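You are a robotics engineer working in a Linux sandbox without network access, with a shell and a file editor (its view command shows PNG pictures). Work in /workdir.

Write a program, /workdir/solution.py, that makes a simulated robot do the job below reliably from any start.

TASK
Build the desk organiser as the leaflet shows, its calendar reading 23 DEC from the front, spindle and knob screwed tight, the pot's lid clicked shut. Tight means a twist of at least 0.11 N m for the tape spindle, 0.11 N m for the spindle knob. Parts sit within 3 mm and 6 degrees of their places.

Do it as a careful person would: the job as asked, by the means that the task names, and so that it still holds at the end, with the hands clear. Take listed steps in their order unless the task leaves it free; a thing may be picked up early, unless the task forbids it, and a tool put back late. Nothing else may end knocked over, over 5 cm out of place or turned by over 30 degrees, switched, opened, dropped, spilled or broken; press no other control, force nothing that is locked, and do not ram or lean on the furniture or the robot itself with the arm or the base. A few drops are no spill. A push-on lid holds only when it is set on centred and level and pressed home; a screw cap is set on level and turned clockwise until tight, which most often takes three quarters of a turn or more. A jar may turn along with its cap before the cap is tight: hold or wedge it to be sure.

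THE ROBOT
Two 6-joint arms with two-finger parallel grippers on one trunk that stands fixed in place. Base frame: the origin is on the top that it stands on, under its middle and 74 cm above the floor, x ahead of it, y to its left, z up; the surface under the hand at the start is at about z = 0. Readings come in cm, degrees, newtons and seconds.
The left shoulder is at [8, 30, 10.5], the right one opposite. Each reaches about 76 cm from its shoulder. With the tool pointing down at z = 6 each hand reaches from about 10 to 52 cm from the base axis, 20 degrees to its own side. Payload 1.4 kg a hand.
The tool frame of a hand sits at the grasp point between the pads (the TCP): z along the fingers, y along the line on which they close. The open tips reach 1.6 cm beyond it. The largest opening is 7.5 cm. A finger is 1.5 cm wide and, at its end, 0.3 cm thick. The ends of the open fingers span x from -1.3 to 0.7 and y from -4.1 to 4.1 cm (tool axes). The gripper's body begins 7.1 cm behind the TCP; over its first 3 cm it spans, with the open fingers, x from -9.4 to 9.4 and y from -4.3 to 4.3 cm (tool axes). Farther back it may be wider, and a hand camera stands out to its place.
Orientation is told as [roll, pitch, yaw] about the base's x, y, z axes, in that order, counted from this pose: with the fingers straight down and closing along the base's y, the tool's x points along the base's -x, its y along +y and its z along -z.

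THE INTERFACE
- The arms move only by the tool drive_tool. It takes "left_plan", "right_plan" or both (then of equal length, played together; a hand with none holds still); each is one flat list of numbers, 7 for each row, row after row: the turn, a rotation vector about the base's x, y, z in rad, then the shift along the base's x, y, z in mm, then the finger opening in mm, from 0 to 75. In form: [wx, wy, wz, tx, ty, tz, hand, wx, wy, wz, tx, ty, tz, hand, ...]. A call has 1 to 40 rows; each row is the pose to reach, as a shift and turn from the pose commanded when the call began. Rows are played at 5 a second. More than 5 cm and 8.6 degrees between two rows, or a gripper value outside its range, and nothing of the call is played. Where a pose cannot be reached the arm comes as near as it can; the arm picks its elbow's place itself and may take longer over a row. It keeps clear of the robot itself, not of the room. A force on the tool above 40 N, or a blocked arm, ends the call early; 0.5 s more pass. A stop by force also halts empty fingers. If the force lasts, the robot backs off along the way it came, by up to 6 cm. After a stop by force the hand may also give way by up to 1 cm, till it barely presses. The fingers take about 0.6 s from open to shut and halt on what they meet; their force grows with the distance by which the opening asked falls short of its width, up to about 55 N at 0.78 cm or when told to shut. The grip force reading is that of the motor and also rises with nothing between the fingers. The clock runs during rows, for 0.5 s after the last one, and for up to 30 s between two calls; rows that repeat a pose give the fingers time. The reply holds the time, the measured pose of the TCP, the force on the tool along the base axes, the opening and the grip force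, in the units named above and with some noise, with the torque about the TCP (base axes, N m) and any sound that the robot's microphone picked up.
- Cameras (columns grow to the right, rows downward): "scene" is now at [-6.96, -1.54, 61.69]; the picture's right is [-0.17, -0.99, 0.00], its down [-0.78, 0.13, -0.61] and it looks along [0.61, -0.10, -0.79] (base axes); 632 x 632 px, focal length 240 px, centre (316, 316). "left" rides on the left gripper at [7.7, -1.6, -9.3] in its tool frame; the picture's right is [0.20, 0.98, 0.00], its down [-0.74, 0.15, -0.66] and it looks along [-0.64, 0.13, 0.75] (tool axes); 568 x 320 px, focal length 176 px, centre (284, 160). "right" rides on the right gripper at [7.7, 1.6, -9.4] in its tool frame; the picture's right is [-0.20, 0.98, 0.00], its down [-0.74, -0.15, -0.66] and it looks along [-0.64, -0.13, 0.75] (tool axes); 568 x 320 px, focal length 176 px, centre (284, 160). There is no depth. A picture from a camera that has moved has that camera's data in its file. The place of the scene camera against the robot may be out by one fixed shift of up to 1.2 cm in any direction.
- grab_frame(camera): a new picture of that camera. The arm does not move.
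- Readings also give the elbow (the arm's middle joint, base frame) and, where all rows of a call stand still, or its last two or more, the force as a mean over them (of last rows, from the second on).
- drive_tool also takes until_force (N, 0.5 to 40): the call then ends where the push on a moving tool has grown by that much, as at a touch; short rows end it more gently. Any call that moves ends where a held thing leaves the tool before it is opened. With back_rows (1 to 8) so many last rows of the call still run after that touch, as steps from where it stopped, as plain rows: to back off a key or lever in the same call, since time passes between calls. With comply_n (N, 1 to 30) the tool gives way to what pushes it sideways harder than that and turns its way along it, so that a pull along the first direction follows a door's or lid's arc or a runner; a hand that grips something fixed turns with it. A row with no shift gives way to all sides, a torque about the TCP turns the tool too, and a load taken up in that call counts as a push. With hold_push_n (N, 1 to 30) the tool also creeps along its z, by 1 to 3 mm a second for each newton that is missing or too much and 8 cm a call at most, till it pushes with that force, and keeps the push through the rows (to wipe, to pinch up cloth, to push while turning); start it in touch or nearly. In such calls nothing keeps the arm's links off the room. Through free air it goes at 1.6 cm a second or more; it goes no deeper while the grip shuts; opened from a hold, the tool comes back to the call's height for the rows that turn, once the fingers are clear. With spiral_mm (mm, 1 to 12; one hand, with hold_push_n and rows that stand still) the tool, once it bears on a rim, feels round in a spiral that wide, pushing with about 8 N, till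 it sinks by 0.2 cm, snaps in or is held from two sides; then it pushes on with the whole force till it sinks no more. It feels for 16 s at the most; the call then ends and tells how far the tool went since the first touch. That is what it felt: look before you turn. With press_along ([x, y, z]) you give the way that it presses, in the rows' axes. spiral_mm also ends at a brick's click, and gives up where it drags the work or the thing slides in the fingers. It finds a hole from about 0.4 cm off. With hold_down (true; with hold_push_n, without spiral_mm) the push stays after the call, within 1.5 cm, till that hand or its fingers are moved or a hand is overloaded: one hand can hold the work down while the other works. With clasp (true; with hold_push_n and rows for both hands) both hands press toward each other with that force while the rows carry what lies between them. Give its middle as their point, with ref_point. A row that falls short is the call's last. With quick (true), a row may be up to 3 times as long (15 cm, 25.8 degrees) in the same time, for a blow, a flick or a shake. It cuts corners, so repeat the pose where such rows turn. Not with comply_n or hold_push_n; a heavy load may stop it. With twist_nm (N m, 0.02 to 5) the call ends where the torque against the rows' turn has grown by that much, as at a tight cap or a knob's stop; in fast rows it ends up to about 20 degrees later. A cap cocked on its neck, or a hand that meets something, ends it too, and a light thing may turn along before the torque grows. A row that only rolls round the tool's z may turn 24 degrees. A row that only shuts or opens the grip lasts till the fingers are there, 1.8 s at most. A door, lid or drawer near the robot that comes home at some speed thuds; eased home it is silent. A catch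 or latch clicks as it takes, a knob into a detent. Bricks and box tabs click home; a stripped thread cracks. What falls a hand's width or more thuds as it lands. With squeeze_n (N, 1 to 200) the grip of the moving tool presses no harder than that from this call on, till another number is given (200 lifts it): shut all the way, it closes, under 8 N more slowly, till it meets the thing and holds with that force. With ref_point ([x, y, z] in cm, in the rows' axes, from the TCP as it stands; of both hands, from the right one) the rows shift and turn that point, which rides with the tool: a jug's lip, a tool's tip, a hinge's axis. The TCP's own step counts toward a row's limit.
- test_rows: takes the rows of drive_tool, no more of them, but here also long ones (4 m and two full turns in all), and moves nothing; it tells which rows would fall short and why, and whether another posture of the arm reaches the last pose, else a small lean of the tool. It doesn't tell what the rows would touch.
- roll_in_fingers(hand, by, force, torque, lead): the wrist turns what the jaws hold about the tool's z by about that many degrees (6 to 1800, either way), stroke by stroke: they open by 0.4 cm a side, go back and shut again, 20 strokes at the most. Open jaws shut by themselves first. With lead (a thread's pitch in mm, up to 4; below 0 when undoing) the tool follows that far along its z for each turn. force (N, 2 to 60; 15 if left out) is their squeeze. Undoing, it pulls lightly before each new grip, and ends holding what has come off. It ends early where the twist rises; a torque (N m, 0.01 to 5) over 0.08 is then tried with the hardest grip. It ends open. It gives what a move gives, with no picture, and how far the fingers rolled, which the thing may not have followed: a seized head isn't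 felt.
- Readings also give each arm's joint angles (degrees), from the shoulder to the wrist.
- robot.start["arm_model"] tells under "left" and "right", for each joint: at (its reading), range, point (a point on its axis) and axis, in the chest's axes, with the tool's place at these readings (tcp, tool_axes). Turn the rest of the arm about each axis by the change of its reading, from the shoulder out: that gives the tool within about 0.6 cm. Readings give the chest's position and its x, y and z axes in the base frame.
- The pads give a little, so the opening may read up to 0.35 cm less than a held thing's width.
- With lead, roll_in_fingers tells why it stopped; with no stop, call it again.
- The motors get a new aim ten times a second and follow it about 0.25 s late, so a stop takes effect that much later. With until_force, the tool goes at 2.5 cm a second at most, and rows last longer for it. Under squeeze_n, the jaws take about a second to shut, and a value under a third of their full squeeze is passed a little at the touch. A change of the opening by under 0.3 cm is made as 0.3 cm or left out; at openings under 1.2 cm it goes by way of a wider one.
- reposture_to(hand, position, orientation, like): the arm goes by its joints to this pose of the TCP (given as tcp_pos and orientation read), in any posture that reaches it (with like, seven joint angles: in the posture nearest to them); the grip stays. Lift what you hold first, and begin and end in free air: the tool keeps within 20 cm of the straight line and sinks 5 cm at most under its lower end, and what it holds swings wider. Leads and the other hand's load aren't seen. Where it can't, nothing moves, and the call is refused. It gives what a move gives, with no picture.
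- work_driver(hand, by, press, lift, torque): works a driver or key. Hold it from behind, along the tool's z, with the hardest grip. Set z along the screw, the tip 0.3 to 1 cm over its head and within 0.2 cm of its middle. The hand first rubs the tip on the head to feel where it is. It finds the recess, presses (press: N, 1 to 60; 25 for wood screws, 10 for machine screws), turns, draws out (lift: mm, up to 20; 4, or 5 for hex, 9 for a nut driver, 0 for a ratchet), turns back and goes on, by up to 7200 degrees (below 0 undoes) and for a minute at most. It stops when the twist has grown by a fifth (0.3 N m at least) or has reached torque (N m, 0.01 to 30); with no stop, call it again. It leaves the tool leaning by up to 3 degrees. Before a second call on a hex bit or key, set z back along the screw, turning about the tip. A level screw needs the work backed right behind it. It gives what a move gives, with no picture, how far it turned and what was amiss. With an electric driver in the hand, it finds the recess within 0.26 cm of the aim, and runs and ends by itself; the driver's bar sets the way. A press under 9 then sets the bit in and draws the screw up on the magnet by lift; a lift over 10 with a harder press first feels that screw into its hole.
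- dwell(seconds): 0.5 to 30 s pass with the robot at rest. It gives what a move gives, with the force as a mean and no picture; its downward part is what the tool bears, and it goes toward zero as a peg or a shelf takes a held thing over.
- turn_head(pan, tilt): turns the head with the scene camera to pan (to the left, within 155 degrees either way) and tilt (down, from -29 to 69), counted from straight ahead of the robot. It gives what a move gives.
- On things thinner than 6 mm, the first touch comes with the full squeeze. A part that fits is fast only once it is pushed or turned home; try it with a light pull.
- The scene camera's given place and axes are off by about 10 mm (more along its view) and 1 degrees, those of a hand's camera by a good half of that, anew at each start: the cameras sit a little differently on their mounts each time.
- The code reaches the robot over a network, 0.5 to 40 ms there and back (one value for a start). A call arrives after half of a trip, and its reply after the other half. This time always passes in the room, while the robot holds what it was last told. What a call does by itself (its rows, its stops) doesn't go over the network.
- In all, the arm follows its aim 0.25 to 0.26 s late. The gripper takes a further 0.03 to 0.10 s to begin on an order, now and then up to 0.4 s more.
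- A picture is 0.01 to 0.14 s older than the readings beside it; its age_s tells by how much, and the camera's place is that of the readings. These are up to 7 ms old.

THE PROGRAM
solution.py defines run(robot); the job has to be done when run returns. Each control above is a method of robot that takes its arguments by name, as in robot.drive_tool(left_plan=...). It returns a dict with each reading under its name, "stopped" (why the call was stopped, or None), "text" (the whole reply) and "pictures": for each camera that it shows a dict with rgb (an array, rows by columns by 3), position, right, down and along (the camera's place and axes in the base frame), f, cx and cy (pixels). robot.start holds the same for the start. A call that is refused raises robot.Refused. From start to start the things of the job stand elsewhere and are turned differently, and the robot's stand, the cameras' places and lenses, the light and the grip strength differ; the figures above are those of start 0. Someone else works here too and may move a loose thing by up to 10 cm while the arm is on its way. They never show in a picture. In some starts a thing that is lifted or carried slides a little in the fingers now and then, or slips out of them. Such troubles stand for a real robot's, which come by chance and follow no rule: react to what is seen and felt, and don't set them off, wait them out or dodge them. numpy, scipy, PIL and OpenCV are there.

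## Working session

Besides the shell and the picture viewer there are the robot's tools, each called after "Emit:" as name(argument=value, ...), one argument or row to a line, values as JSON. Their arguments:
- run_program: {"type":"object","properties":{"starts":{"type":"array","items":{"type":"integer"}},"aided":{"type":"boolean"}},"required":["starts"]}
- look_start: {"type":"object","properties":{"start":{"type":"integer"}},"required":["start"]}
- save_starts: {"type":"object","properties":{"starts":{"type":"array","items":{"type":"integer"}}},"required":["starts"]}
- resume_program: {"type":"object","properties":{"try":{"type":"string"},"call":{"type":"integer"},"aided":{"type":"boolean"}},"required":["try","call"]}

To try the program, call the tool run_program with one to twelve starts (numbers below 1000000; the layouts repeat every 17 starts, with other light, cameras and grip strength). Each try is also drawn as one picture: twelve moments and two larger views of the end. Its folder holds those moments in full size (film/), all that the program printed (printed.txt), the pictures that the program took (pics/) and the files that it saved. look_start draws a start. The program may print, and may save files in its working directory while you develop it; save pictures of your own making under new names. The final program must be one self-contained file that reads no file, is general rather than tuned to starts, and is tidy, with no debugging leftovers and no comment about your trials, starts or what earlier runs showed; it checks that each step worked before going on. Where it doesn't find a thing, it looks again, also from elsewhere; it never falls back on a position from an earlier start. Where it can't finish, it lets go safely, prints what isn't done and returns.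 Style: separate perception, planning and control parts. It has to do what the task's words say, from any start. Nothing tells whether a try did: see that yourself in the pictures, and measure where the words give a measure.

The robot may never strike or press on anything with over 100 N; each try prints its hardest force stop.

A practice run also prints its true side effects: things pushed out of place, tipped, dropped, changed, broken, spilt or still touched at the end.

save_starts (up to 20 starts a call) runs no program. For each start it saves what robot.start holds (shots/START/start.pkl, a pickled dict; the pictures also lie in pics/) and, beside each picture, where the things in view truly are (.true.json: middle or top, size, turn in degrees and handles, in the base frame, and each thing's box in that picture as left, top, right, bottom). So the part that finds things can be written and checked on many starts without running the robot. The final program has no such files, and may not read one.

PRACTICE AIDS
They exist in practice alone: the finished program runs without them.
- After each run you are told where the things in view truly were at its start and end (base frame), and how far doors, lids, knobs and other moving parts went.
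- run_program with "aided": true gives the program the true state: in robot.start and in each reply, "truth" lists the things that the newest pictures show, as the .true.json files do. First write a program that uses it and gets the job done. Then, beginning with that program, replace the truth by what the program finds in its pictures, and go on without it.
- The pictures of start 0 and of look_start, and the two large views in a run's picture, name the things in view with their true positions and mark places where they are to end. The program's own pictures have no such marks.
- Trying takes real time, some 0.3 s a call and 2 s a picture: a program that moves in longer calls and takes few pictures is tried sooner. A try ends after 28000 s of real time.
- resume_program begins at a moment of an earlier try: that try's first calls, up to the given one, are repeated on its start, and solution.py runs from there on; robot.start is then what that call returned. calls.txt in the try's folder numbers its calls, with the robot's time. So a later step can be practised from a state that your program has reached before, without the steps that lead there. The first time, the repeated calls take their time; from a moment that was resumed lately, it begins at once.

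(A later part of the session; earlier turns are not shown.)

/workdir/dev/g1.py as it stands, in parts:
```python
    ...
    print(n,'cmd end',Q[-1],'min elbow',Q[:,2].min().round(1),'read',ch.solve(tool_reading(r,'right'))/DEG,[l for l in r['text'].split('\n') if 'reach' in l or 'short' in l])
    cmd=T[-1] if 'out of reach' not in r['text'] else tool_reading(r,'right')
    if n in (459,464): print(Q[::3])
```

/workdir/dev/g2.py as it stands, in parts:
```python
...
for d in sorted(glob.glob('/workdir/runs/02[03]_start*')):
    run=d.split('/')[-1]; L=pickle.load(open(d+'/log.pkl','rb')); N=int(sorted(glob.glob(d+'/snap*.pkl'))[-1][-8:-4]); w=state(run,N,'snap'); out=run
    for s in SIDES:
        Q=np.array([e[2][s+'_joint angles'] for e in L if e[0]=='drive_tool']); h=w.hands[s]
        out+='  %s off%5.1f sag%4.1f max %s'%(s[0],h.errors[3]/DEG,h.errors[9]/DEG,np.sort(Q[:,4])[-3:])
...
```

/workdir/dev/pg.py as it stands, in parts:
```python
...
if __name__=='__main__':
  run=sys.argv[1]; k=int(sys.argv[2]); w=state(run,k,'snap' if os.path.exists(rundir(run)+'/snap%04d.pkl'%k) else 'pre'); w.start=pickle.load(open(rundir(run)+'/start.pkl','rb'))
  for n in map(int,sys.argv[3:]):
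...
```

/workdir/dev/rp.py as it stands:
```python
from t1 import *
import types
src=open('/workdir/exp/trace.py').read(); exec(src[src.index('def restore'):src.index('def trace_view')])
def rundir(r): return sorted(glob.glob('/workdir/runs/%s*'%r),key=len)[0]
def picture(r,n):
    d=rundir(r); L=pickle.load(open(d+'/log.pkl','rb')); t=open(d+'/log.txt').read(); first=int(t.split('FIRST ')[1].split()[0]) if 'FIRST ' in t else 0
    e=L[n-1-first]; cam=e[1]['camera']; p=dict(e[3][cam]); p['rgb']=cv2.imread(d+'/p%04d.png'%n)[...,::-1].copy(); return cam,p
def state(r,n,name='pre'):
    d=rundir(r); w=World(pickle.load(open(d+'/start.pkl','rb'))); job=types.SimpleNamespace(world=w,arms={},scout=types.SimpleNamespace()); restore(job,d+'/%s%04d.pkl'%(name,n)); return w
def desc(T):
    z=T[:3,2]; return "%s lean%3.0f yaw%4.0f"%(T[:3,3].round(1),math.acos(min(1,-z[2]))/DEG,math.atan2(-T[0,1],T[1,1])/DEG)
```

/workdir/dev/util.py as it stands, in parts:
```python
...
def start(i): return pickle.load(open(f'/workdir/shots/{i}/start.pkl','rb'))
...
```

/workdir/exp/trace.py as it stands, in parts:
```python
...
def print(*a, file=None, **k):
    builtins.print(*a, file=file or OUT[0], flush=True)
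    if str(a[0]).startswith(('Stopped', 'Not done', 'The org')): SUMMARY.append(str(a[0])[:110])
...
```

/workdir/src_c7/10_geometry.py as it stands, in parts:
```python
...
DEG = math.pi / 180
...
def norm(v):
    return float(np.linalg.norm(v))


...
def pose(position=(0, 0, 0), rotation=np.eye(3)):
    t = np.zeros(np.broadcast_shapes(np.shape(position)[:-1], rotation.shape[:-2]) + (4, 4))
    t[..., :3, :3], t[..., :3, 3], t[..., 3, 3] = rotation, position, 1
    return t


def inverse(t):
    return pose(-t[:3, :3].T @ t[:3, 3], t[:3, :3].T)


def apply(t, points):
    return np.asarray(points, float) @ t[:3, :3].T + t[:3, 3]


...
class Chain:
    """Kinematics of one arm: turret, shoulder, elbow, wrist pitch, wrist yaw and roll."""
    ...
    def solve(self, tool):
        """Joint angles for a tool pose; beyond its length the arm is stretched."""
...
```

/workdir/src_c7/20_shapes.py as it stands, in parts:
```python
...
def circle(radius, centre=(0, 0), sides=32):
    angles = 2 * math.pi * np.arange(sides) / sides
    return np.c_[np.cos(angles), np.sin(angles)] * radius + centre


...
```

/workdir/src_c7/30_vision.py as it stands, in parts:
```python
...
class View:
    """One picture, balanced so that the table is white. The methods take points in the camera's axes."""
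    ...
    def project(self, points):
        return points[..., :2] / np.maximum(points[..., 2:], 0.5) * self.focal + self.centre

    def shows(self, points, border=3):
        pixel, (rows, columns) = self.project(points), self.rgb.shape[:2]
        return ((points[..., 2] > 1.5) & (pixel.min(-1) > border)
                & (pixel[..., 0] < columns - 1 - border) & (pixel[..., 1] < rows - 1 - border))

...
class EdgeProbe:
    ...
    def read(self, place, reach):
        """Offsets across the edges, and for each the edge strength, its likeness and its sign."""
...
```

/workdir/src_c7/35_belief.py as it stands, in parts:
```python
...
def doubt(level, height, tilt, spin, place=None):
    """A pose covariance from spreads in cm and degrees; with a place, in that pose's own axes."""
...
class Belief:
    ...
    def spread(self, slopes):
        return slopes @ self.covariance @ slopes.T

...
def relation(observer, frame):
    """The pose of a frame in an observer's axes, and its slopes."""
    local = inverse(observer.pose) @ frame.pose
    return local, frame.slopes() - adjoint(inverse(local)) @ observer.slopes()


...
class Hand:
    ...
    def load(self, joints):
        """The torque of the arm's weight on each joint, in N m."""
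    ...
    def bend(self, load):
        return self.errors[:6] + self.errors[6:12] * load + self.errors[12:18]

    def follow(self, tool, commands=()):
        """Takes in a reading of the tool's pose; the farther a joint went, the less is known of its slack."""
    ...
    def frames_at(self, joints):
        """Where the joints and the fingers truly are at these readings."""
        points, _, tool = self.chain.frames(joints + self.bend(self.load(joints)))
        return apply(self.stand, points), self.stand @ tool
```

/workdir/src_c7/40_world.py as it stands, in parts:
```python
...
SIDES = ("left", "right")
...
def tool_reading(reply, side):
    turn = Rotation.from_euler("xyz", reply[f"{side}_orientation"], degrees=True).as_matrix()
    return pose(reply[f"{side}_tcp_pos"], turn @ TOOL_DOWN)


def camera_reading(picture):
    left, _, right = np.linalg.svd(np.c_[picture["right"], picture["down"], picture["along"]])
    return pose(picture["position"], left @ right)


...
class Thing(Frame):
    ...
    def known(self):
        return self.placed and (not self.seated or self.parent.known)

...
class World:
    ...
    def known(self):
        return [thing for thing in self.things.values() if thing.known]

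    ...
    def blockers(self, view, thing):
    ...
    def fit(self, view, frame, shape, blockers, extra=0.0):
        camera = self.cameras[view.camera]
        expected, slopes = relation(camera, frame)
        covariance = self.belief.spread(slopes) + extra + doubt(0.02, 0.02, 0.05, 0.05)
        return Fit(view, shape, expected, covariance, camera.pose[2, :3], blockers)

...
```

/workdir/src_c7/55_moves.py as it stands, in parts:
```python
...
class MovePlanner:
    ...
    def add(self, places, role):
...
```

```bash
cd /workdir/dev; cat > g3.py <<'E'
from rp import *
np.set_printoptions(precision=2,suppress=True,linewidth=200)
for d in sorted(glob.glob('/workdir/runs/0[12]*_start*')):
    run=d.split('/')[-1]
    try: L=pickle.load(open(d+'/log.pkl','rb'))
    except Exception: continue
    for n,e in enumerate(L,1):
        if 'out of reach' in e[2].get('text',''):
            l=[l for l in e[2]['text'].split('\n') if 'out of reach' in l][0]; s=l.split()[0]
            try:
                N=int(sorted(glob.glob(d+'/snap*.pkl'))[-1][-8:-4]); S=pickle.load(open(d+'/snap%04d.pkl'%N,'rb')); off=[m for m in S['members'] if 'errors' in m][s=='right']['errors'][:6]/DEG
            except Exception as x: off=None
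            print(run,n,s,e[2][s+'_joint angles'],e[2][s+'_torque'],off,l[l.index('row'):].replace('(1 is at the shoulder)','')[:110])
E
OMP_NUM_THREADS=1 python3 g3.py; python3 - <<'E'
import pickle
L=pickle.load(open('/workdir/runs/023_start100/log.pkl','rb'))
for n in range(455,472):
    e=L[n-1]; r=e[2]
    if e[0]=='drive_tool': print(n,r['clock'],len(e[1]['right_plan'])//7,r['right_joint angles'],r['right_wrist_force'],r['right_torque'])
E
```

```text
011_start2 761 left [67.0, 41.3, 0.0, 67.3, 45.0, 76.8, -26.5] [-0.06, 0.02, 0.04] [ 0.03  0.31 -1.36  3.23 -1.06  2.26] row 1 (row 1: the arm can't take that pose from this posture; short by 0.0 cm and 3.0 degrees)
011_start7 100 right [7.6, -14.0, 0.0, 134.0, 58.8, 92.2, -2.1] [0.01, -0.04, -0.02] [ 0.06  0.05 -0.05 -0.33 -2.1   4.88] row 10 (row 10: the arm would meet the robot's body; short by 0.4 cm and 0.0 degrees)
016_start24 56 right [8.2, -15.4, 0.0, 132.6, 62.7, 91.5, -6.4] [-0.12, -0.05, 0.04] [-1.57  0.3  -0.01 -0.08 -1.95  4.8 ] row 16 (row 16: the arm would meet the robot's body; short by 0.2 cm and 7.0 degrees)
016_start27 85 right [44.9, 9.9, 0.0, 109.1, 62.8, 88.6, -116.8] [0.01, 0.07, -0.12] [-0.5   0.2  -0.03 -1.54  0.52 -5.04] row 2 (row 2: joint 6 at its end ; short by 0.9 cm and 0.0 degrees)
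020_start48 407 left [73.5, 50.3, 0.0, 36.8, 82.9, 85.0, -19.3] [-0.47, -0.12, 0.02] [-0.93  0.28 -0.17  5.21 -1.03 -2.31] row 5 (row 5: joint 4 at its end ; short by 1.8 cm and 1.0 degrees)
020_start48 408 left [72.2, 46.0, 0.0, 39.4, 83.2, 84.9, -20.7] [-0.45, -0.15, 0.04] [-0.93  0.28 -0.17  5.21 -1.03 -2.31] row 3 (row 3: joint 4 at its end ; short by 0.9 cm and 0.0 degrees)
020_start48 409 left [70.9, 42.7, 0.0, 40.2, 83.4, 84.6, -22.3] [-0.42, -0.15, 0.07] [-0.93  0.28 -0.17  5.21 -1.03 -2.31] row 3 (row 3: joint 4 at its end ; short by 1.0 cm and 0.0 degrees)
023_start100 463 right [-39.2, 47.4, 0.0, 44.4, 78.8, 99.1, -108.7] [-0.58, -0.74, 0.02] [-0.1   0.07  0.55  5.73 -1.62 -0.98] row 2 (row 2: joint 4 at its end ; short by 0.5 cm and 1.0 degrees)
023_start100 464 right [-39.8, 44.5, 0.0, 38.7, 78.1, 98.8, -109.3] [-0.58, -0.79, 0.04] [-0.1   0.07  0.55  5.73 -1.62 -0.98] row 4 (row 4: joint 4 at its end ; short by 1.2 cm and 1.0 degrees)
455 1062.6 2 [23.5, 1.1, 0.0, 111.5, 60.3, 90.6, 93.9] [0.9, -1.1, 2.2] [-0.08, 0.05, 0.06]
457 1065.4 9 [23.2, 0.1, 0.0, 101.1, 71.6, 90.7, 93.5] [0.3, 0.3, -0.6] [0.0, -0.01, -0.01]
459 1072.2 29 [-38.8, 49.7, 0.0, 39.8, 77.2, 99.6, -108.0] [-6.3, 4.4, -3.6] [-0.36, -0.45, -0.01]
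461 1074.0 5 [-39.1, 49.8, 0.0, 40.9, 77.9, 99.4, -108.2] [4.9, -2.8, -1.4] [-0.54, -0.63, -0.02]
462 1075.4 4 [-39.3, 48.6, 0.0, 42.5, 78.4, 99.2, -108.6] [-7.2, 4.5, -6.7] [-0.79, -0.82, -0.06]
463 1076.3 4 [-39.2, 47.4, 0.0, 44.4, 78.8, 99.1, -108.7] [-1.7, 0.9, -3.5] [-0.58, -0.74, 0.02]
464 1077.9 21 [-39.8, 44.5, 0.0, 38.7, 78.1, 98.8, -109.3] [-3.8, 1.5, -5.6] [-0.58, -0.79, 0.04]
465 1086.3 39 [-56.0, 27.7, 0.0, 81.1, 53.0, 82.3, 105.4] [1.0, 0.7, 1.3] [-0.02, 0.01, -0.02]
467 1089.5 13 [-56.1, 45.9, 0.0, 49.3, 74.7, 77.4, 105.1] [-7.6, 11.3, -3.9] [-0.05, 0.0, 0.06]
468 1091.5 7 [-56.3, 45.7, 0.0, 58.8, 66.0, 77.2, 105.0] [2.4, -2.4, 1.6] [0.0, 0.03, -0.01]
469 1093.0 1 [-56.3, 45.3, 0.0, 59.1, 65.8, 77.0, 105.1] [4.3, -8.7, 1.8] [0.02, 0.01, 0.0]
470 1094.8 6 [-56.4, 45.4, 0.0, 53.1, 71.5, 77.0, 105.1] [-6.3, 9.4, -3.7] [-0.03, -0.06, -0.02]
471 1101.2 29 [-6.0, -4.5, 0.0, 119.9, 61.6, 67.8, 84.1] [1.3, -1.6, 0.1] [-0.01, 0.0, 0.03]
```

```bash
cd /workdir/dev; cat > g4.py <<'E'
from rp import *
np.set_printoptions(precision=1,suppress=True,linewidth=200)
R=[]
for d in sorted(glob.glob('/workdir/runs/0[12]*_start*')):
    run=d.split('/')[-1]
    try:
        L=pickle.load(open(d+'/log.pkl','rb')); N=int(sorted(glob.glob(d+'/snap*.pkl'))[-1][-8:-4]); S=pickle.load(open(d+'/snap%04d.pkl'%N,'rb')); E=[m['errors'] for m in S['members'] if 'errors' in m]
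    except Exception: continue
    for n,e in enumerate(L,1):
        if e[0]!='drive_tool': continue
        s='left' if 'left_plan' in e[1] else 'right'; q=e[2][s+'_joint angles']; t=np.array(e[2][s+'_torque']); off=E[s=='right'][3]/DEG
        a=math.radians(q[0]); tp=t@(-math.sin(a),math.cos(a),0)
        R.append((run,n,s,q[4],off,q[5]-90,q[6],tp,q[3]))
print(len(R))
seen=set()
for r in R:
    if r[3]+r[4]>78 and r[7]<-0.2 and (r[0],r[2],r[1]//5) not in seen: seen.add((r[0],r[2],r[1]//5)); print('%s %d %s q4 %.1f off %.1f yaw %.0f roll %.0f torque %.2f elbow %.0f'%r)
A=np.array([r[3:] for r in R]); T=A[:,0]+A[:,1]; free=A[:,4]>-0.15
for lo in range(-120,120,20):
    m=free&(A[:,3]>=lo)&(A[:,3]<lo+20); i=np.argsort(-T[m])[:5]; print(lo,m.sum(),T[m][i],A[m][i,2])
E
OMP_NUM_THREADS=1 python3 g4.py
```

```text
19133
012_start3 198 right q4 79.1 off 1.6 yaw 15 roll -17 torque -0.33 elbow 111
016_start32 445 right q4 79.7 off 5.6 yaw -5 roll 107 torque -0.53 elbow 39
023_start100 459 right q4 77.2 off 5.7 yaw 10 roll -108 torque -0.58 elbow 40
023_start100 461 right q4 77.9 off 5.7 yaw 9 roll -108 torque -0.83 elbow 41
-120 2084 [89.4 87.7 87.7 87.2 86.9] [-4.6 -4.4 -4.4 -4.4 -0.6]
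-100 1218 [88.2 88.  87.  85.8 85.6] [-28.6   7.9  -5.1  -2.9  -5.1]
-80 584 [86.9 86.6 85.7 85.7 85.6] [-14.1 -27.4  -5.5  -5.2  -5.3]
-60 1750 [89.  88.8 88.6 88.3 87.9] [-22.9 -22.9 -23.3 -21.4 -21.5]
-40 4242 [89.1 89.1 88.9 88.8 88.8] [-7.1 -0.6 -0.5 -7.4 -7.7]
-20 2055 [92.1 90.8 89.8 89.7 89.5] [ 1.3 -2.3 -2.1 -2.2 -2.3]
0 1527 [89.6 89.6 89.5 89.4 89.2] [-3.  -4.7 -4.6 -4.1 -3.2]
20 733 [88.8 88.5 88.3 88.2 88.2] [6.3 6.7 6.5 5.9 6.5]
40 569 [88.5 88.5 88.4 88.4 86.5] [21.1 21.6 21.3 21.6 21.1]
60 930 [86.2 86.2 86.2 85.9 85.8] [13.7 14.1 12.5 12.2 12.2]
80 1517 [87.3 87.  85.4 85.4 85.2] [13.  13.1  3.2 -7.1 13.4]
100 1682 [87.3 87.3 87.1 86.9 86.8] [-7.6 -4.7  3.3 -4.6 -3.7]
```

```bash
cd /workdir/dev; cat > g4.py <<'E'
from rp import *
np.set_printoptions(precision=1,suppress=True,linewidth=200)
R=[]
for d in sorted(glob.glob('/workdir/runs/0[12]*_start*')):
    run=d.split('/')[-1]
    try:
        L=pickle.load(open(d+'/log.pkl','rb')); N=int(sorted(glob.glob(d+'/snap*.pkl'))[-1][-8:-4]); S=pickle.load(open(d+'/snap%04d.pkl'%N,'rb')); E=[m['errors'] for m in S['members'] if 'errors' in m]
        st=pickle.load(open(d+'/start.pkl','rb'))
    except Exception: continue
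    C={s:Chain(st['arm_model'][s]['point'][0]) for s in SIDES}
    for n,e in enumerate(L,1):
        if e[0]!='drive_tool': continue
        s='left' if 'left_plan' in e[1] else 'right'; q=C[s].solve(tool_reading(e[2],s))/DEG; t=np.array(e[2][s+'_torque']); off=E[s=='right'][3]/DEG
        a=math.radians(q[0]); tp=t@(-math.sin(a),math.cos(a),0)
        R.append((run,n,s,q[3],off,q[4],q[5],tp,q[2],e[2][s+'_opening']))
pickle.dump(R,open('g4.pkl','wb'))
seen=set()
for r in R:
    if r[3]+r[4]>76 and r[7]<-0.17 and (r[0],r[2],r[1]//5) not in seen: seen.add((r[0],r[2],r[1]//5)); print('%s %d %s q4 %.1f off %.1f yaw %.0f roll %.0f torque %.2f elbow %.0f open %.1f'%r)
print('free')
for r in R:
    if (r[3]+r[4]>84.5 and abs(r[6])>95 or r[4]>4.5 and r[3]>81) and r[7]>-0.17 and (r[0],r[2],r[1]//50) not in seen: seen.add((r[0],r[2],r[1]//50)); print('%s %d %s q4 %.1f off %.1f yaw %.0f roll %.0f torque %.2f elbow %.0f open %.1f'%r)
E
OMP_NUM_THREADS=1 python3 g4.py
```

```text
012_start3 198 right q4 79.1 off 1.6 yaw 15 roll -17 torque -0.33 elbow 111 open 3.5
016_start31 398 left q4 84.4 off 5.7 yaw 4 roll -7 torque -0.32 elbow 51 open 0.5
016_start31 440 left q4 82.3 off 5.7 yaw 2 roll 30 torque -0.27 elbow 41 open 1.0
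016_start32 445 right q4 79.8 off 5.6 yaw -5 roll 107 torque -0.53 elbow 39 open 6.2
020_start37 215 left q4 84.9 off 2.4 yaw 12 roll 42 torque -0.19 elbow 33 open 1.0
020_start48 233 left q4 84.4 off 5.2 yaw 5 roll -5 torque -0.25 elbow 51 open 0.5
020_start48 247 left q4 81.1 off 5.2 yaw 5 roll 34 torque -0.20 elbow 38 open 1.0
020_start48 406 left q4 82.0 off 5.2 yaw 5 roll 18 torque -0.51 elbow 33 open 2.0
023_start100 184 right q4 71.2 off 5.7 yaw 0 roll 110 torque -0.19 elbow 132 open 3.3
023_start100 459 right q4 77.3 off 5.7 yaw 10 roll -108 torque -0.58 elbow 40 open 6.2
023_start100 461 right q4 78.0 off 5.7 yaw 9 roll -108 torque -0.83 elbow 41 open 6.2
023_start99 266 left q4 79.6 off 5.3 yaw 11 roll 39 torque -0.25 elbow 33 open 1.0
free
011_start2 837 left q4 82.7 off 3.2 yaw -3 roll -112 torque -0.02 elbow 86 open 7.5
011_start2 869 left q4 82.4 off 3.2 yaw 5 roll 103 torque -0.07 elbow 85 open 7.5
011_start2 905 left q4 82.7 off 3.2 yaw 5 roll 113 torque -0.06 elbow 87 open 7.5
011_start2 986 left q4 82.5 off 3.2 yaw 5 roll 97 torque -0.03 elbow 84 open 7.5
011_start2 1205 left q4 83.5 off 3.2 yaw -3 roll -113 torque -0.03 elbow 79 open 7.5
011_start2 1266 left q4 81.7 off 3.2 yaw -3 roll -102 torque -0.02 elbow 85 open 7.5
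011_start7 1437 right q4 84.9 off -0.3 yaw 7 roll 103 torque -0.02 elbow 92 open 7.5
012_start16 245 right q4 84.7 off 1.9 yaw -0 roll -100 torque -0.04 elbow 56 open 6.3
013_start6 20 right q4 81.5 off 3.0 yaw -3 roll -112 torque -0.02 elbow 95 open 7.5
013_start9 22 right q4 82.9 off 2.1 yaw -4 roll -112 torque -0.03 elbow 97 open 7.5
014_start17 550 right q4 83.5 off 2.1 yaw -7 roll 98 torque 0.09 elbow 50 open 6.2
014_start20 112 right q4 84.8 off 1.6 yaw -4 roll 105 torque -0.03 elbow 51 open 6.0
014_start21 583 right q4 81.4 off 4.9 yaw -2 roll -103 torque -0.05 elbow 106 open 7.5
014_start26 535 right q4 86.2 off 1.9 yaw 8 roll -99 torque -0.04 elbow 44 open 6.2
016_start31 28 right q4 82.0 off 2.9 yaw -4 roll -110 torque -0.02 elbow 88 open 7.5
016_start31 60 right q4 82.4 off 2.9 yaw -5 roll -110 torque -0.01 elbow 88 open 7.5
016_start31 146 right q4 84.3 off 2.9 yaw 3 roll 112 torque -0.01 elbow 81 open 7.5
016_start31 158 right q4 84.8 off 2.9 yaw -4 roll -113 torque 0.04 elbow 77 open 7.5
016_start31 337 left q4 86.5 off 5.7 yaw -1 roll 1 torque -0.05 elbow 50 open 0.5
016_start32 140 right q4 81.0 off 5.6 yaw -2 roll 36 torque -0.07 elbow 52 open 4.7
016_start32 443 right q4 79.6 off 5.6 yaw -6 roll 107 torque -0.12 elbow 40 open 6.2
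016_start32 484 right q4 80.2 off 5.6 yaw -3 roll -99 torque -0.04 elbow 108 open 7.5
016_start33 401 right q4 84.8 off 2.2 yaw -1 roll -100 torque 0.02 elbow 56 open 6.3
020_start34 423 right q4 82.8 off 2.1 yaw -7 roll 100 torque 0.03 elbow 50 open 6.2
020_start34 463 right q4 83.5 off 2.1 yaw -4 roll -107 torque 0.00 elbow 108 open 7.5
020_start37 116 right q4 85.1 off 1.7 yaw -5 roll 104 torque -0.01 elbow 51 open 6.0
020_start38 353 right q4 82.7 off 5.0 yaw -8 roll 18 torque 0.02 elbow 93 open 3.5
020_start38 486 right q4 81.1 off 5.0 yaw -2 roll -103 torque -0.03 elbow 106 open 7.5
020_start40 456 right q4 82.2 off 2.8 yaw -3 roll -102 torque -0.02 elbow 104 open 7.5
020_start43 404 right q4 85.1 off 2.1 yaw -8 roll 106 torque 0.06 elbow 45 open 6.2
020_start43 463 right q4 82.7 off 2.1 yaw -5 roll -100 torque -0.03 elbow 106 open 7.5
020_start48 24 right q4 82.5 off 3.0 yaw -5 roll -115 torque -0.04 elbow 97 open 7.5
020_start48 579 right q4 82.4 off 3.0 yaw -5 roll -105 torque -0.07 elbow 104 open 7.5
020_start54 116 right q4 85.0 off 1.8 yaw -4 roll 106 torque 0.04 elbow 51 open 6.0
023_start100 28 left q4 82.5 off 2.1 yaw -3 roll -111 torque 0.01 elbow 96 open 7.5
023_start100 347 left q4 83.6 off 2.1 yaw 2 roll 113 torque 0.01 elbow 45 open 4.0
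023_start101 389 right q4 84.4 off 2.2 yaw -0 roll -103 torque 0.03 elbow 58 open 6.2
023_start37 106 right q4 85.4 off 1.9 yaw -5 roll 104 torque -0.01 elbow 50 open 6.0
023_start87 435 right q4 86.8 off -1.9 yaw -1 roll -100 torque 0.00 elbow 63 open 6.2
023_start98 464 right q4 86.5 off -1.7 yaw -25 roll 104 torque -0.01 elbow 32 open 6.2
023_start99 201 left q4 81.0 off 5.3 yaw 4 roll 4 torque -0.04 elbow 52 open 0.5
```

```bash
cd /workdir/dev; cat > g5.py <<'E'
from rp import *
np.set_printoptions(precision=2,suppress=True,linewidth=200)
R=[]
for d in sorted(glob.glob('/workdir/runs/02[03]_start*'))+['/workdir/runs/016_start32']:
    run=d.split('/')[-1]
    L=pickle.load(open(d+'/log.pkl','rb')); N=int(sorted(glob.glob(d+'/snap*.pkl'))[-1][-8:-4]); w=state(run,N,'snap')
    if run.startswith('023'): print(run,int(run.split('start')[1])%17,*[(s[0],w.hands[s].errors[:6]/DEG,w.hands[s].errors[18:21],w.hands[s].errors[21:]/DEG) for s in SIDES])
    for n,e in enumerate(L,1):
        if e[0]!='drive_tool': continue
        s='left' if 'left_plan' in e[1] else 'right'; h=w.hands[s]; q=h.chain.solve(tool_reading(e[2],s)); t=np.array(e[2][s+'_torque'])
        tp=t@(-math.sin(q[0]),math.cos(q[0]),0)
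        if q[3]<72*DEG: continue
        _,T=h.frames_at(q); qn=h.chain.solve(T)/DEG; qt=(q+h.bend(h.load(q)))/DEG
        R.append((run,n,s,q[3]/DEG,qt[3],qn[3],qt[2],qn[2],tp,e[2][s+'_opening']))
for r in R:
    if r[8]<-0.19 and r[4]>78: print('B %s %d %s read %.1f true %.1f nominal-foot %.1f elbow %.0f/%.0f torque %.2f open %.1f'%r)
for r in sorted([r for r in R if r[8]>-0.1],key=lambda r:-r[5])[:14]: print('F %s %d %s read %.1f true %.1f nominal-foot %.1f elbow %.0f/%.0f torque %.2f open %.1f'%r)
E
OMP_NUM_THREADS=1 python3 g5.py | sed 's/array//g'
```

```text
023_start100 15 ('l', ([ 0.06,  0.89,  0.15,  2.15, -1.14, -3.12]), ([ 0.15,  0.61, -0.04]), ([ 0.05, -1.39,  0.01])) ('r', ([-0.1 ,  0.07,  0.55,  5.73, -1.62, -0.98]), ([ 1.77,  0.36, -0.4 ]), ([-0.3 , -0.8 , -0.01]))
023_start101 16 ('l', ([-0.86,  0.65, -0.41, -2.32,  2.07, -2.42]), ([-0.16, -0.18,  0.15]), ([ 0.12, -0.93, -0.08])) ('r', ([-1.23,  0.62,  0.13,  2.23,  1.05, -2.47]), ([ 0.35, -0.33, -0.09]), ([-0.09, -1.07, -0.11]))
023_start37 3 ('l', ([-0.21,  0.24,  0.47,  2.34,  0.53, -1.57]), ([ 0.32,  0.32, -0.11]), ([ 0.17, -1.06, -0.02])) ('r', ([-0.17,  0.41,  0.06,  1.86,  0.12,  0.73]), ([-0.33, -0.28, -0.11]), ([-0.25, -0.98, -0.02]))
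023_start39 5 ('l', ([-0.52,  0.17,  0.05, -2.82,  0.59,  0.45]), ([-0.73,  0.64,  0.14]), ([ 0.15, -0.94, -0.05])) ('r', ([-0.29,  0.23, -0.37,  2.22,  0.48, -0.68]), ([ 0.62,  0.35, -0.24]), ([-0.1 , -0.7 , -0.03]))
023_start44 10 ('l', ([ 0.58,  0.58, -0.47,  0.53,  0.99, -2.78]), ([-0.09,  0.43, -0.15]), ([ 0.18, -0.95,  0.05])) ('r', ([ 0.54,  0.55,  0.17, -1.99,  0.37, -5.23]), ([-0.49,  0.22,  0.01]), ([ 0.08, -1.29,  0.05]))
023_start58 7 ('l', ([ 0.97,  0.24, -0.07, -0.78,  0.01, -0.36]), ([-1.07,  0.52,  0.04]), ([-0.01, -1.12,  0.09])) ('r', ([ 0.37,  0.33,  0.24, -0.13, -2.03,  4.97]), ([ 0.45, -0.16, -0.  ]), ([-0.11, -0.95,  0.03]))
023_start87 2 ('l', ([ 0.4 ,  0.83,  0.28,  2.22, -0.91,  2.36]), ([ 0.8 , -0.44,  0.12]), ([ 0.02, -0.94,  0.04])) ('r', ([ 0.72,  1.09, -0.37, -1.92,  1.09, -1.06]), ([-0.46,  0.08,  0.15]), ([ 0.11, -1.3 ,  0.07]))
023_start93 8 ('l', ([ 0.12,  1.36,  0.05, -1.71, -0.29, -4.3 ]), ([0.15, 0.12, 0.25]), ([-0.07, -1.56,  0.01])) ('r', ([ 0.8 ,  0.5 ,  0.06, -2.17,  3.43, -1.97]), ([-0.17,  0.5 ,  0.15]), ([ 0.2 , -0.95,  0.07]))
023_start96 11 ('l', ([ 0.44, -0.01,  0.36,  0.16, -1.85, -0.08]), ([ 0.4 , -0.02,  0.08]), ([-0.24, -0.76,  0.04])) ('r', ([ 1.41,  0.15,  0.25, -3.93,  1.68,  0.61]), ([-0.36,  0.1 ,  0.25]), ([-0.08, -0.88,  0.13]))
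023_start97 12 ('l', ([-0.17,  0.66, -0.09,  2.36, -1.93, -0.39]), ([0.33, 0.03, 0.08]), ([-0.27, -0.41, -0.02])) ('r', ([ 0.31,  1.03, -0.55, -0.46,  0.41, -1.07]), ([-0.6 ,  0.33, -0.03]), ([-0.04, -1.25,  0.03]))
023_start98 13 ('l', ([-0.34,  0.6 , -0.2 , -1.02, -0.49,  3.07]), ([-0.14, -0.04,  0.19]), ([ 0.01, -0.89, -0.03])) ('r', ([ 0.11,  0.29,  0.06, -1.75,  1.14,  2.61]), ([-0.51,  0.07,  0.16]), ([ 0.03, -0.86,  0.01]))
023_start99 14 ('l', ([-0.41,  0.04, -0.04,  5.32, -0.95, -2.12]), ([ 0.88,  0.01, -0.33]), ([ 0.08, -0.67, -0.04])) ('r', ([-0.01,  0.37, -0.05,  3.02,  1.49, -0.23]), ([-0.45,  0.27, -0.18]), ([ 0.31, -0.73, -0.  ]))
B 020_start37 215 left read 84.9 true 87.6 nominal-foot 90.7 elbow 33/26 torque -0.19 open 1.0
B 020_start48 233 left read 84.4 true 90.0 nominal-foot 92.5 elbow 51/39 torque -0.25 open 0.5
B 020_start48 247 left read 81.1 true 86.4 nominal-foot 97.3 elbow 38/14 torque -0.20 open 1.0
B 020_start48 406 left read 82.0 true 87.3 nominal-foot 95.7 elbow 33/14 torque -0.51 open 2.0
B 020_start48 407 left read 83.2 true 88.5 nominal-foot 98.7 elbow 36/14 torque -0.48 open 7.5
B 020_start48 408 left read 83.5 true 88.8 nominal-foot 100.3 elbow 39/14 torque -0.47 open 7.5
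B 020_start48 409 left read 83.3 true 88.7 nominal-foot 100.6 elbow 40/14 torque -0.45 open 7.5
B 023_start100 459 right read 77.3 true 83.2 nominal-foot 87.1 elbow 40/31 torque -0.58 open 6.2
B 023_start100 461 right read 78.0 true 83.9 nominal-foot 87.5 elbow 41/33 torque -0.83 open 6.2
B 023_start100 462 right read 78.4 true 84.2 nominal-foot 87.4 elbow 43/36 torque -1.13 open 6.2
B 023_start100 463 right read 78.7 true 84.5 nominal-foot 87.3 elbow 45/38 torque -0.94 open 6.2
B 023_start100 464 right read 78.2 true 84.2 nominal-foot 87.5 elbow 39/31 torque -0.98 open 6.2
B 023_start99 266 left read 79.6 true 85.1 nominal-foot 86.2 elbow 34/31 torque -0.25 open 1.0
B 016_start32 445 right read 79.8 true 85.6 nominal-foot 87.3 elbow 40/35 torque -0.53 open 6.2
B 016_start32 446 right read 79.7 true 85.5 nominal-foot 87.1 elbow 40/36 torque -0.72 open 6.2
B 016_start32 447 right read 79.8 true 85.5 nominal-foot 87.0 elbow 42/38 torque -0.96 open 6.2
F 020_start48 500 right read 80.3 true 83.5 nominal-foot 92.3 elbow 33/14 torque 0.03 open 6.2
F 020_start48 498 right read 83.7 true 86.8 nominal-foot 91.3 elbow 44/32 torque 0.01 open 7.5
F 020_start34 214 left read 87.1 true 90.0 nominal-foot 91.2 elbow 48/43 torque -0.06 open 0.5
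F 020_start48 137 right read 83.6 true 86.5 nominal-foot 90.4 elbow 54/45 torque -0.03 open 3.2
F 020_start48 132 right read 83.5 true 86.4 nominal-foot 90.2 elbow 55/46 torque 0.00 open 4.8
F 020_start52 51 right read 84.0 true 80.6 nominal-foot 90.1 elbow 122/121 torque 0.03 open 7.5
F 020_start37 196 left read 87.5 true 90.5 nominal-foot 90.0 elbow 52/52 torque 0.10 open 0.5
F 020_start48 338 left read 76.6 true 81.9 nominal-foot 89.7 elbow 47/28 torque -0.01 open 4.0
F 020_start37 223 left read 86.5 true 89.3 nominal-foot 89.5 elbow 51/49 torque 0.05 open 0.5
F 020_start37 116 right read 85.1 true 86.7 nominal-foot 89.3 elbow 51/45 torque -0.01 open 6.0
F 020_start48 278 left read 76.7 true 81.9 nominal-foot 87.8 elbow 55/40 torque -0.00 open 0.5
F 020_start48 560 right read 85.9 true 89.0 nominal-foot 87.8 elbow 103/102 torque -0.06 open 4.3
F 020_start37 238 left read 83.2 true 85.8 nominal-foot 87.7 elbow 41/37 torque -0.03 open 1.0
F 016_start32 140 right read 81.0 true 86.4 nominal-foot 87.5 elbow 52/49 torque -0.07 open 4.7
```

```bash
cd /workdir/dev; cat > g6.py <<'E'
from rp import *
np.set_printoptions(precision=2,suppress=True,linewidth=200)
run=sys.argv[1]; name=sys.argv[2]
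for n in map(int,sys.argv[3:]):
    w=state(run,n); cam,p=picture(run,n); t=w.things[name]; v=View(cam,p,w.whites[cam]); h=w.hands[cam]; h.follow(camera_reading(p)@inverse(w.mounts[cam]))
    b=w.blockers(v,t); _,sl=relation(w.cameras[cam],t); sd=np.sqrt(np.diag(w.belief.spread(sl)))/[1,1,1,DEG,DEG,DEG]
    f=w.fit(v,t,t.shape,b); g=w.fit(v,t,t.shape,b,doubt(.5,.4,7,0))
    print(n,t.pose[:3,3],t.pose[:3,2],'sd',sd,'q %.2f len %.0f'%(f.quality,f.length),f.step/[1,1,1,DEG,DEG,DEG],'wide q %.2f'%g.quality,g.step/[1,1,1,DEG,DEG,DEG],'age',p.get('age_s'))
    if n==int(sys.argv[3]):
        k=6; a=cv2.resize(p['rgb'],None,fx=k,fy=k,interpolation=cv2.INTER_CUBIC); P=v.project(apply(g.place,g.probe.local))
        for (x,y),ok in zip(P,g.agrees): cv2.circle(a,(int((x+.5)*k),int((y+.5)*k)),2,(0,255,0) if ok else (255,0,0),-1)
        lo=np.maximum(P.min(0)*k-60,0).astype(int); hi=(P.max(0)*k+60).astype(int); cv2.imwrite('../v/a.png',a[lo[1]:hi[1],lo[0]:hi[0],::-1])
E
OMP_NUM_THREADS=1 python3 g6.py 023_start98 "orange cup" 454 457 459 461 463 466 468 470; grep -n "orange cup" ../runs/023_start98/log.txt | head -12 | cut -c1-200
```

```text
454 [ 43.95 -64.62   3.74] [ 0.02 -0.05  1.  ] sd [0.11 0.16 0.08 0.51 0.54 0.35] q 0.70 len 442 [ 0.08 -0.34 -0.02 -0.89 -0.72 -0.09] wide q 0.73 [ 0.08 -0.35 -0.02 -1.1  -1.09 -0.01] age 0.028
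457 [ 43.94 -64.62   3.74] [ 0.02 -0.05  1.  ] sd [0.12 0.16 0.08 0.51 0.54 0.35] q 0.61 len 322 [ 0.06 -0.19  0.02 -0.32 -0.23 -0.05] wide q 0.71 [ 0.12 -0.34 -0.03 -1.97 -0.34 -0.  ] age 0.044
459 [ 43.93 -64.63   3.74] [ 0.02 -0.05  1.  ] sd [0.11 0.16 0.08 0.51 0.54 0.35] q 0.56 len 321 [ 0.08 -0.14  0.02 -0.25 -0.07 -0.01] wide q 0.70 [ 0.48 -0.4  -0.37 -0.8   0.69  0.  ] age 0.019
461 [ 43.95 -64.63   3.74] [ 0.02 -0.05  1.  ] sd [0.12 0.16 0.08 0.51 0.55 0.35] q 0.67 len 251 [ 0.02 -0.03 -0.03  0.22 -0.18  0.01] wide q 0.83 [-0.03 -0.73 -0.35 -0.76 -1.85 -0.02] age 0.042
463 [ 43.9  -65.32   3.33] [-0.01 -0.04  1.  ] sd [0.1  0.18 0.12 0.96 0.88 0.35] q 0.42 len 350 [-0.02  0.46  0.25 -0.83 -0.04  0.02] wide q 0.55 [-0.39  1.   -0.34  4.35  1.18  0.01] age 0.029
466 [ 43.9  -65.32   3.33] [-0.01 -0.04  1.  ] sd [0.11 0.18 0.12 0.95 0.88 0.35] q 0.69 len 329 [ 0.19  0.13  0.13 -0.1   0.39  0.12] wide q 0.68 [ 0.26  0.08  0.07 -0.07  1.89  0.01] age 0.035
468 [ 43.89 -65.32   3.33] [-0.01 -0.04  1.  ] sd [0.11 0.18 0.12 0.95 0.88 0.35] q 0.87 len 324 [ 0.26  0.55  0.33 -1.86  0.29  0.26] wide q 0.79 [ 0.46  0.48  0.11 -1.98  1.48  0.03] age 0.043
470 [ 44.04 -64.82   3.73] [-0.01 -0.01  1.  ] sd [0.09 0.1  0.08 0.55 0.54 0.35] q 0.77 len 456 [-0.01 -0.03  0.02 -0.46  0.31  0.01] wide q 0.65 [ 0.06 -0.1  -0.02  0.84  1.54  0.  ] age 0.046
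1:  look 7 scene spindle?, pink roll:missing, green roll?, blue roll?, knob?, teal divider?, orange divider?, yellow divider?, white divider?, teal cube?:illegible, orange cube?:illegible, month bar?:
3:  look 9 left spindle?, pink roll?, blue roll?, knob?, teal divider?, yellow divider?, teal cube?:illegible, month bar:illegible, lid?, orange cup?:illegible, yellow cup?:illegible
5:  look 12 right spindle?, pink roll?, blue roll?, knob?, teal divider?, yellow divider?, teal cube?:illegible, month bar:illegible, lid?, orange cup?:illegible, yellow cup?:illegible
7:  look 14 right spindle?, pink roll?, teal divider?, yellow divider?, teal cube?:illegible, month bar:illegible, lid?, orange cup:illegible, yellow cup?:illegible
9:  look 16 right spindle?, pink roll?, teal divider?, yellow divider?, teal cube?:illegible, month bar:illegible, orange cup:illegible, yellow cup?:illegible
11:  look 18 right pink roll?, teal divider?, yellow divider?, teal cube?:illegible, month bar:illegible, orange cup:illegible, yellow cup?:illegible
515:MOVE call 452 cpu 45 orange cup right [ 43.8 -64.5   5.8] lean27 yaw-60 -> [ 32.5 -22.9   7.2] lean30 yaw60 seat
517:  pick orange cup seen False [-0.01 -0.   -0.  ] [ 0. -0.  0.]
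518:  SETBACK the orange cup was not made out
519:  view orange cup [ 43.94 -64.62   3.74] right
520:  look 457 right orange cup?
521:  view orange cup [ 43.93 -64.63   3.74] right
```

View /workdir/v/a.png

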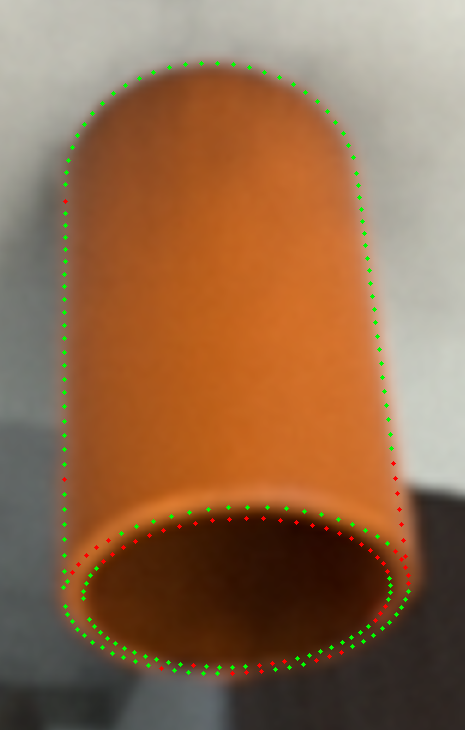

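```bash
cd /workdir/dev; cat > g7.py <<'E'
from rp import *
np.set_printoptions(precision=2,suppress=True,linewidth=200)
def widths(pr,place):
    off,S,Lk,D=pr.read(place,5); c=len(off)//2; i=c-4+S[:,c-4:c+5].argmax(1); r=np.arange(len(S)); m=S[r,i]; side=(S[r,i-3]+S[r,i+3])/2
    sig=1.5/np.sqrt(-2*np.log(np.clip(side/m,.05,.97))); return sig,D[r,i],Lk[r,i]
for d in sorted(glob.glob('/workdir/runs/'+sys.argv[1]+'*')):
    run=d.split('/')[-1]; F=sorted(glob.glob(d+'/pre*.pkl')); out=collections.defaultdict(list)
    L=pickle.load(open(d+'/log.pkl','rb'))
    for f in F[4::5]:
        n=int(f[-8:-4]); cam=L[n-1][1]['camera']
        if cam=='scene': continue
        p=dict(L[n-1][3][cam]); p['rgb']=cv2.imread(d+'/p%04d.png'%n)[...,::-1].copy()
        w=state(run,n); v=View(cam,p,w.whites[cam]); w.hands[cam].follow(camera_reading(p)@inverse(w.mounts[cam]))
        for t in w.known():
            if t.fixture or not t.sure: continue
            P=inverse(w.cameras[cam].pose)@t.pose
            if not v.shows(P[None,:3,3])[0] or norm(P[:3,3])>30: continue
            g=w.fit(v,t,t.shape,w.blockers(v,t))
            if g.length<100: continue
            sig,D,Lk=widths(g.probe,g.place); o=g.probe.outline&(Lk>.4)&(abs(g.misses)<2.5)
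            if o.sum()>30: out[cam].append((g.quality,np.median(sig[o]),np.std(g.misses[o]),((D[o]-D[o].mean())*g.misses[o]).sum(),((D[o]-D[o].mean())**2).sum()))
    print(run,*['%s n%d q50 %.2f q10 %.2f sig %.2f (%.2f..%.2f) sd %.2f slope %.2f |'%(c[0],len(A),np.median(A[:,0]),np.percentile(A[:,0],10),np.median(A[:,1]),*np.percentile(A[:,1],(10,90)),np.median(A[:,2]),A[:,3].sum()/A[:,4].sum()) for c in SIDES for A in [np.array(out[c])] if len(A)],flush=True)
E
OMP_NUM_THREADS=1 python3 g7.py 023 > /tmp/a1 & OMP_NUM_THREADS=1 python3 g7.py 020 > /tmp/a2; wait; cat /tmp/a1 /tmp/a2
```

```text
023_start100 l n18 q50 0.94 q10 0.81 sig 0.74 (0.69..0.92) sd 0.24 slope -0.12 | r n61 q50 0.94 q10 0.86 sig 0.86 (0.75..1.09) sd 0.35 slope -0.08 |
023_start101 l n12 q50 0.95 q10 0.88 sig 0.98 (0.91..1.03) sd 0.30 slope 0.02 | r n49 q50 0.91 q10 0.81 sig 0.96 (0.86..1.23) sd 0.39 slope -0.00 |
023_start37 l n36 q50 0.93 q10 0.80 sig 0.93 (0.85..1.18) sd 0.35 slope 0.04 | r n61 q50 0.93 q10 0.81 sig 0.99 (0.87..1.18) sd 0.40 slope -0.01 |
023_start39 l n18 q50 0.96 q10 0.86 sig 0.80 (0.75..0.98) sd 0.31 slope -0.09 | r n44 q50 0.95 q10 0.78 sig 0.87 (0.76..1.10) sd 0.31 slope -0.06 |
023_start44 l n24 q50 0.96 q10 0.90 sig 0.81 (0.76..0.86) sd 0.27 slope -0.16 | r n66 q50 0.96 q10 0.83 sig 0.85 (0.72..1.08) sd 0.32 slope -0.08 |
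023_start58 l n11 q50 0.96 q10 0.92 sig 0.79 (0.71..0.93) sd 0.33 slope 0.04 | r n72 q50 0.92 q10 0.81 sig 0.82 (0.71..1.01) sd 0.35 slope -0.03 |
023_start87 l n24 q50 0.94 q10 0.89 sig 0.76 (0.72..0.97) sd 0.36 slope -0.19 | r n56 q50 0.94 q10 0.85 sig 0.90 (0.75..1.13) sd 0.31 slope -0.09 |
023_start93 l n21 q50 0.96 q10 0.83 sig 0.76 (0.68..0.84) sd 0.29 slope -0.16 | r n59 q50 0.93 q10 0.83 sig 0.91 (0.79..1.13) sd 0.37 slope -0.04 |
023_start96 l n21 q50 0.95 q10 0.88 sig 1.06 (0.98..1.08) sd 0.26 slope -0.05 | r n64 q50 0.95 q10 0.83 sig 0.83 (0.71..1.11) sd 0.34 slope -0.01 |
023_start97 l n24 q50 0.98 q10 0.89 sig 0.75 (0.71..0.88) sd 0.27 slope -0.29 | r n61 q50 0.93 q10 0.84 sig 0.86 (0.74..1.08) sd 0.36 slope -0.06 |
023_start98 l n20 q50 0.95 q10 0.92 sig 0.90 (0.80..1.01) sd 0.33 slope 0.03 | r n54 q50 0.83 q10 0.72 sig 1.27 (1.07..1.53) sd 0.40 slope 0.15 |
023_start99 l n12 q50 0.96 q10 0.92 sig 0.73 (0.70..0.87) sd 0.23 slope -0.13 | r n61 q50 0.94 q10 0.84 sig 0.87 (0.72..1.12) sd 0.33 slope -0.08 |
020_start34 l n9 q50 0.97 q10 0.86 sig 1.09 (1.04..1.17) sd 0.26 slope 0.16 | r n69 q50 0.95 q10 0.86 sig 0.85 (0.74..1.08) sd 0.35 slope -0.06 |
020_start37 l n23 q50 0.98 q10 0.93 sig 0.91 (0.85..1.06) sd 0.26 slope -0.01 | r n44 q50 0.90 q10 0.71 sig 0.96 (0.86..1.16) sd 0.48 slope -0.01 |
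020_start38 l n8 q50 0.93 q10 0.86 sig 0.82 (0.74..1.02) sd 0.33 slope -0.04 | r n53 q50 0.90 q10 0.77 sig 1.01 (0.86..1.21) sd 0.39 slope 0.01 |
020_start39 l n20 q50 0.96 q10 0.90 sig 0.80 (0.72..0.84) sd 0.29 slope -0.12 | r n25 q50 0.93 q10 0.79 sig 0.90 (0.72..1.11) sd 0.34 slope 0.03 |
020_start40 l n14 q50 0.97 q10 0.87 sig 0.82 (0.77..0.90) sd 0.32 slope -0.10 | r n57 q50 0.91 q10 0.80 sig 0.98 (0.89..1.15) sd 0.38 slope 0.00 |
020_start43 l n18 q50 0.93 q10 0.84 sig 0.74 (0.70..0.85) sd 0.33 slope -0.21 | r n48 q50 0.95 q10 0.85 sig 0.81 (0.71..1.04) sd 0.31 slope -0.01 |
020_start44 l n15 q50 0.95 q10 0.81 sig 0.81 (0.76..0.93) sd 0.37 slope -0.19 | r n31 q50 0.95 q10 0.84 sig 0.83 (0.73..1.09) sd 0.33 slope -0.15 |
020_start48 l n23 q50 0.94 q10 0.84 sig 0.75 (0.70..1.02) sd 0.34 slope -0.16 | r n79 q50 0.86 q10 0.71 sig 1.18 (1.09..1.42) sd 0.41 slope 0.11 |
020_start52 l n20 q50 0.97 q10 0.81 sig 0.80 (0.73..0.92) sd 0.30 slope -0.20 | r n61 q50 0.88 q10 0.76 sig 1.03 (0.92..1.23) sd 0.42 slope -0.04 |
020_start54 l n13 q50 0.96 q10 0.87 sig 0.74 (0.71..0.80) sd 0.31 slope -0.12 | r n52 q50 0.90 q10 0.78 sig 0.99 (0.88..1.15) sd 0.38 slope 0.02 |
020_start58 l n4 q50 0.82 q10 0.73 sig 0.81 (0.77..0.84) sd 0.31 slope -0.84 | r n36 q50 0.94 q10 0.80 sig 0.81 (0.70..0.93) sd 0.29 slope -0.06 |
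020_start69 l n14 q50 0.94 q10 0.71 sig 0.75 (0.66..0.90) sd 0.27 slope -0.02 | r n65 q50 0.95 q10 0.85 sig 0.84 (0.72..1.09) sd 0.33 slope -0.12 |
```

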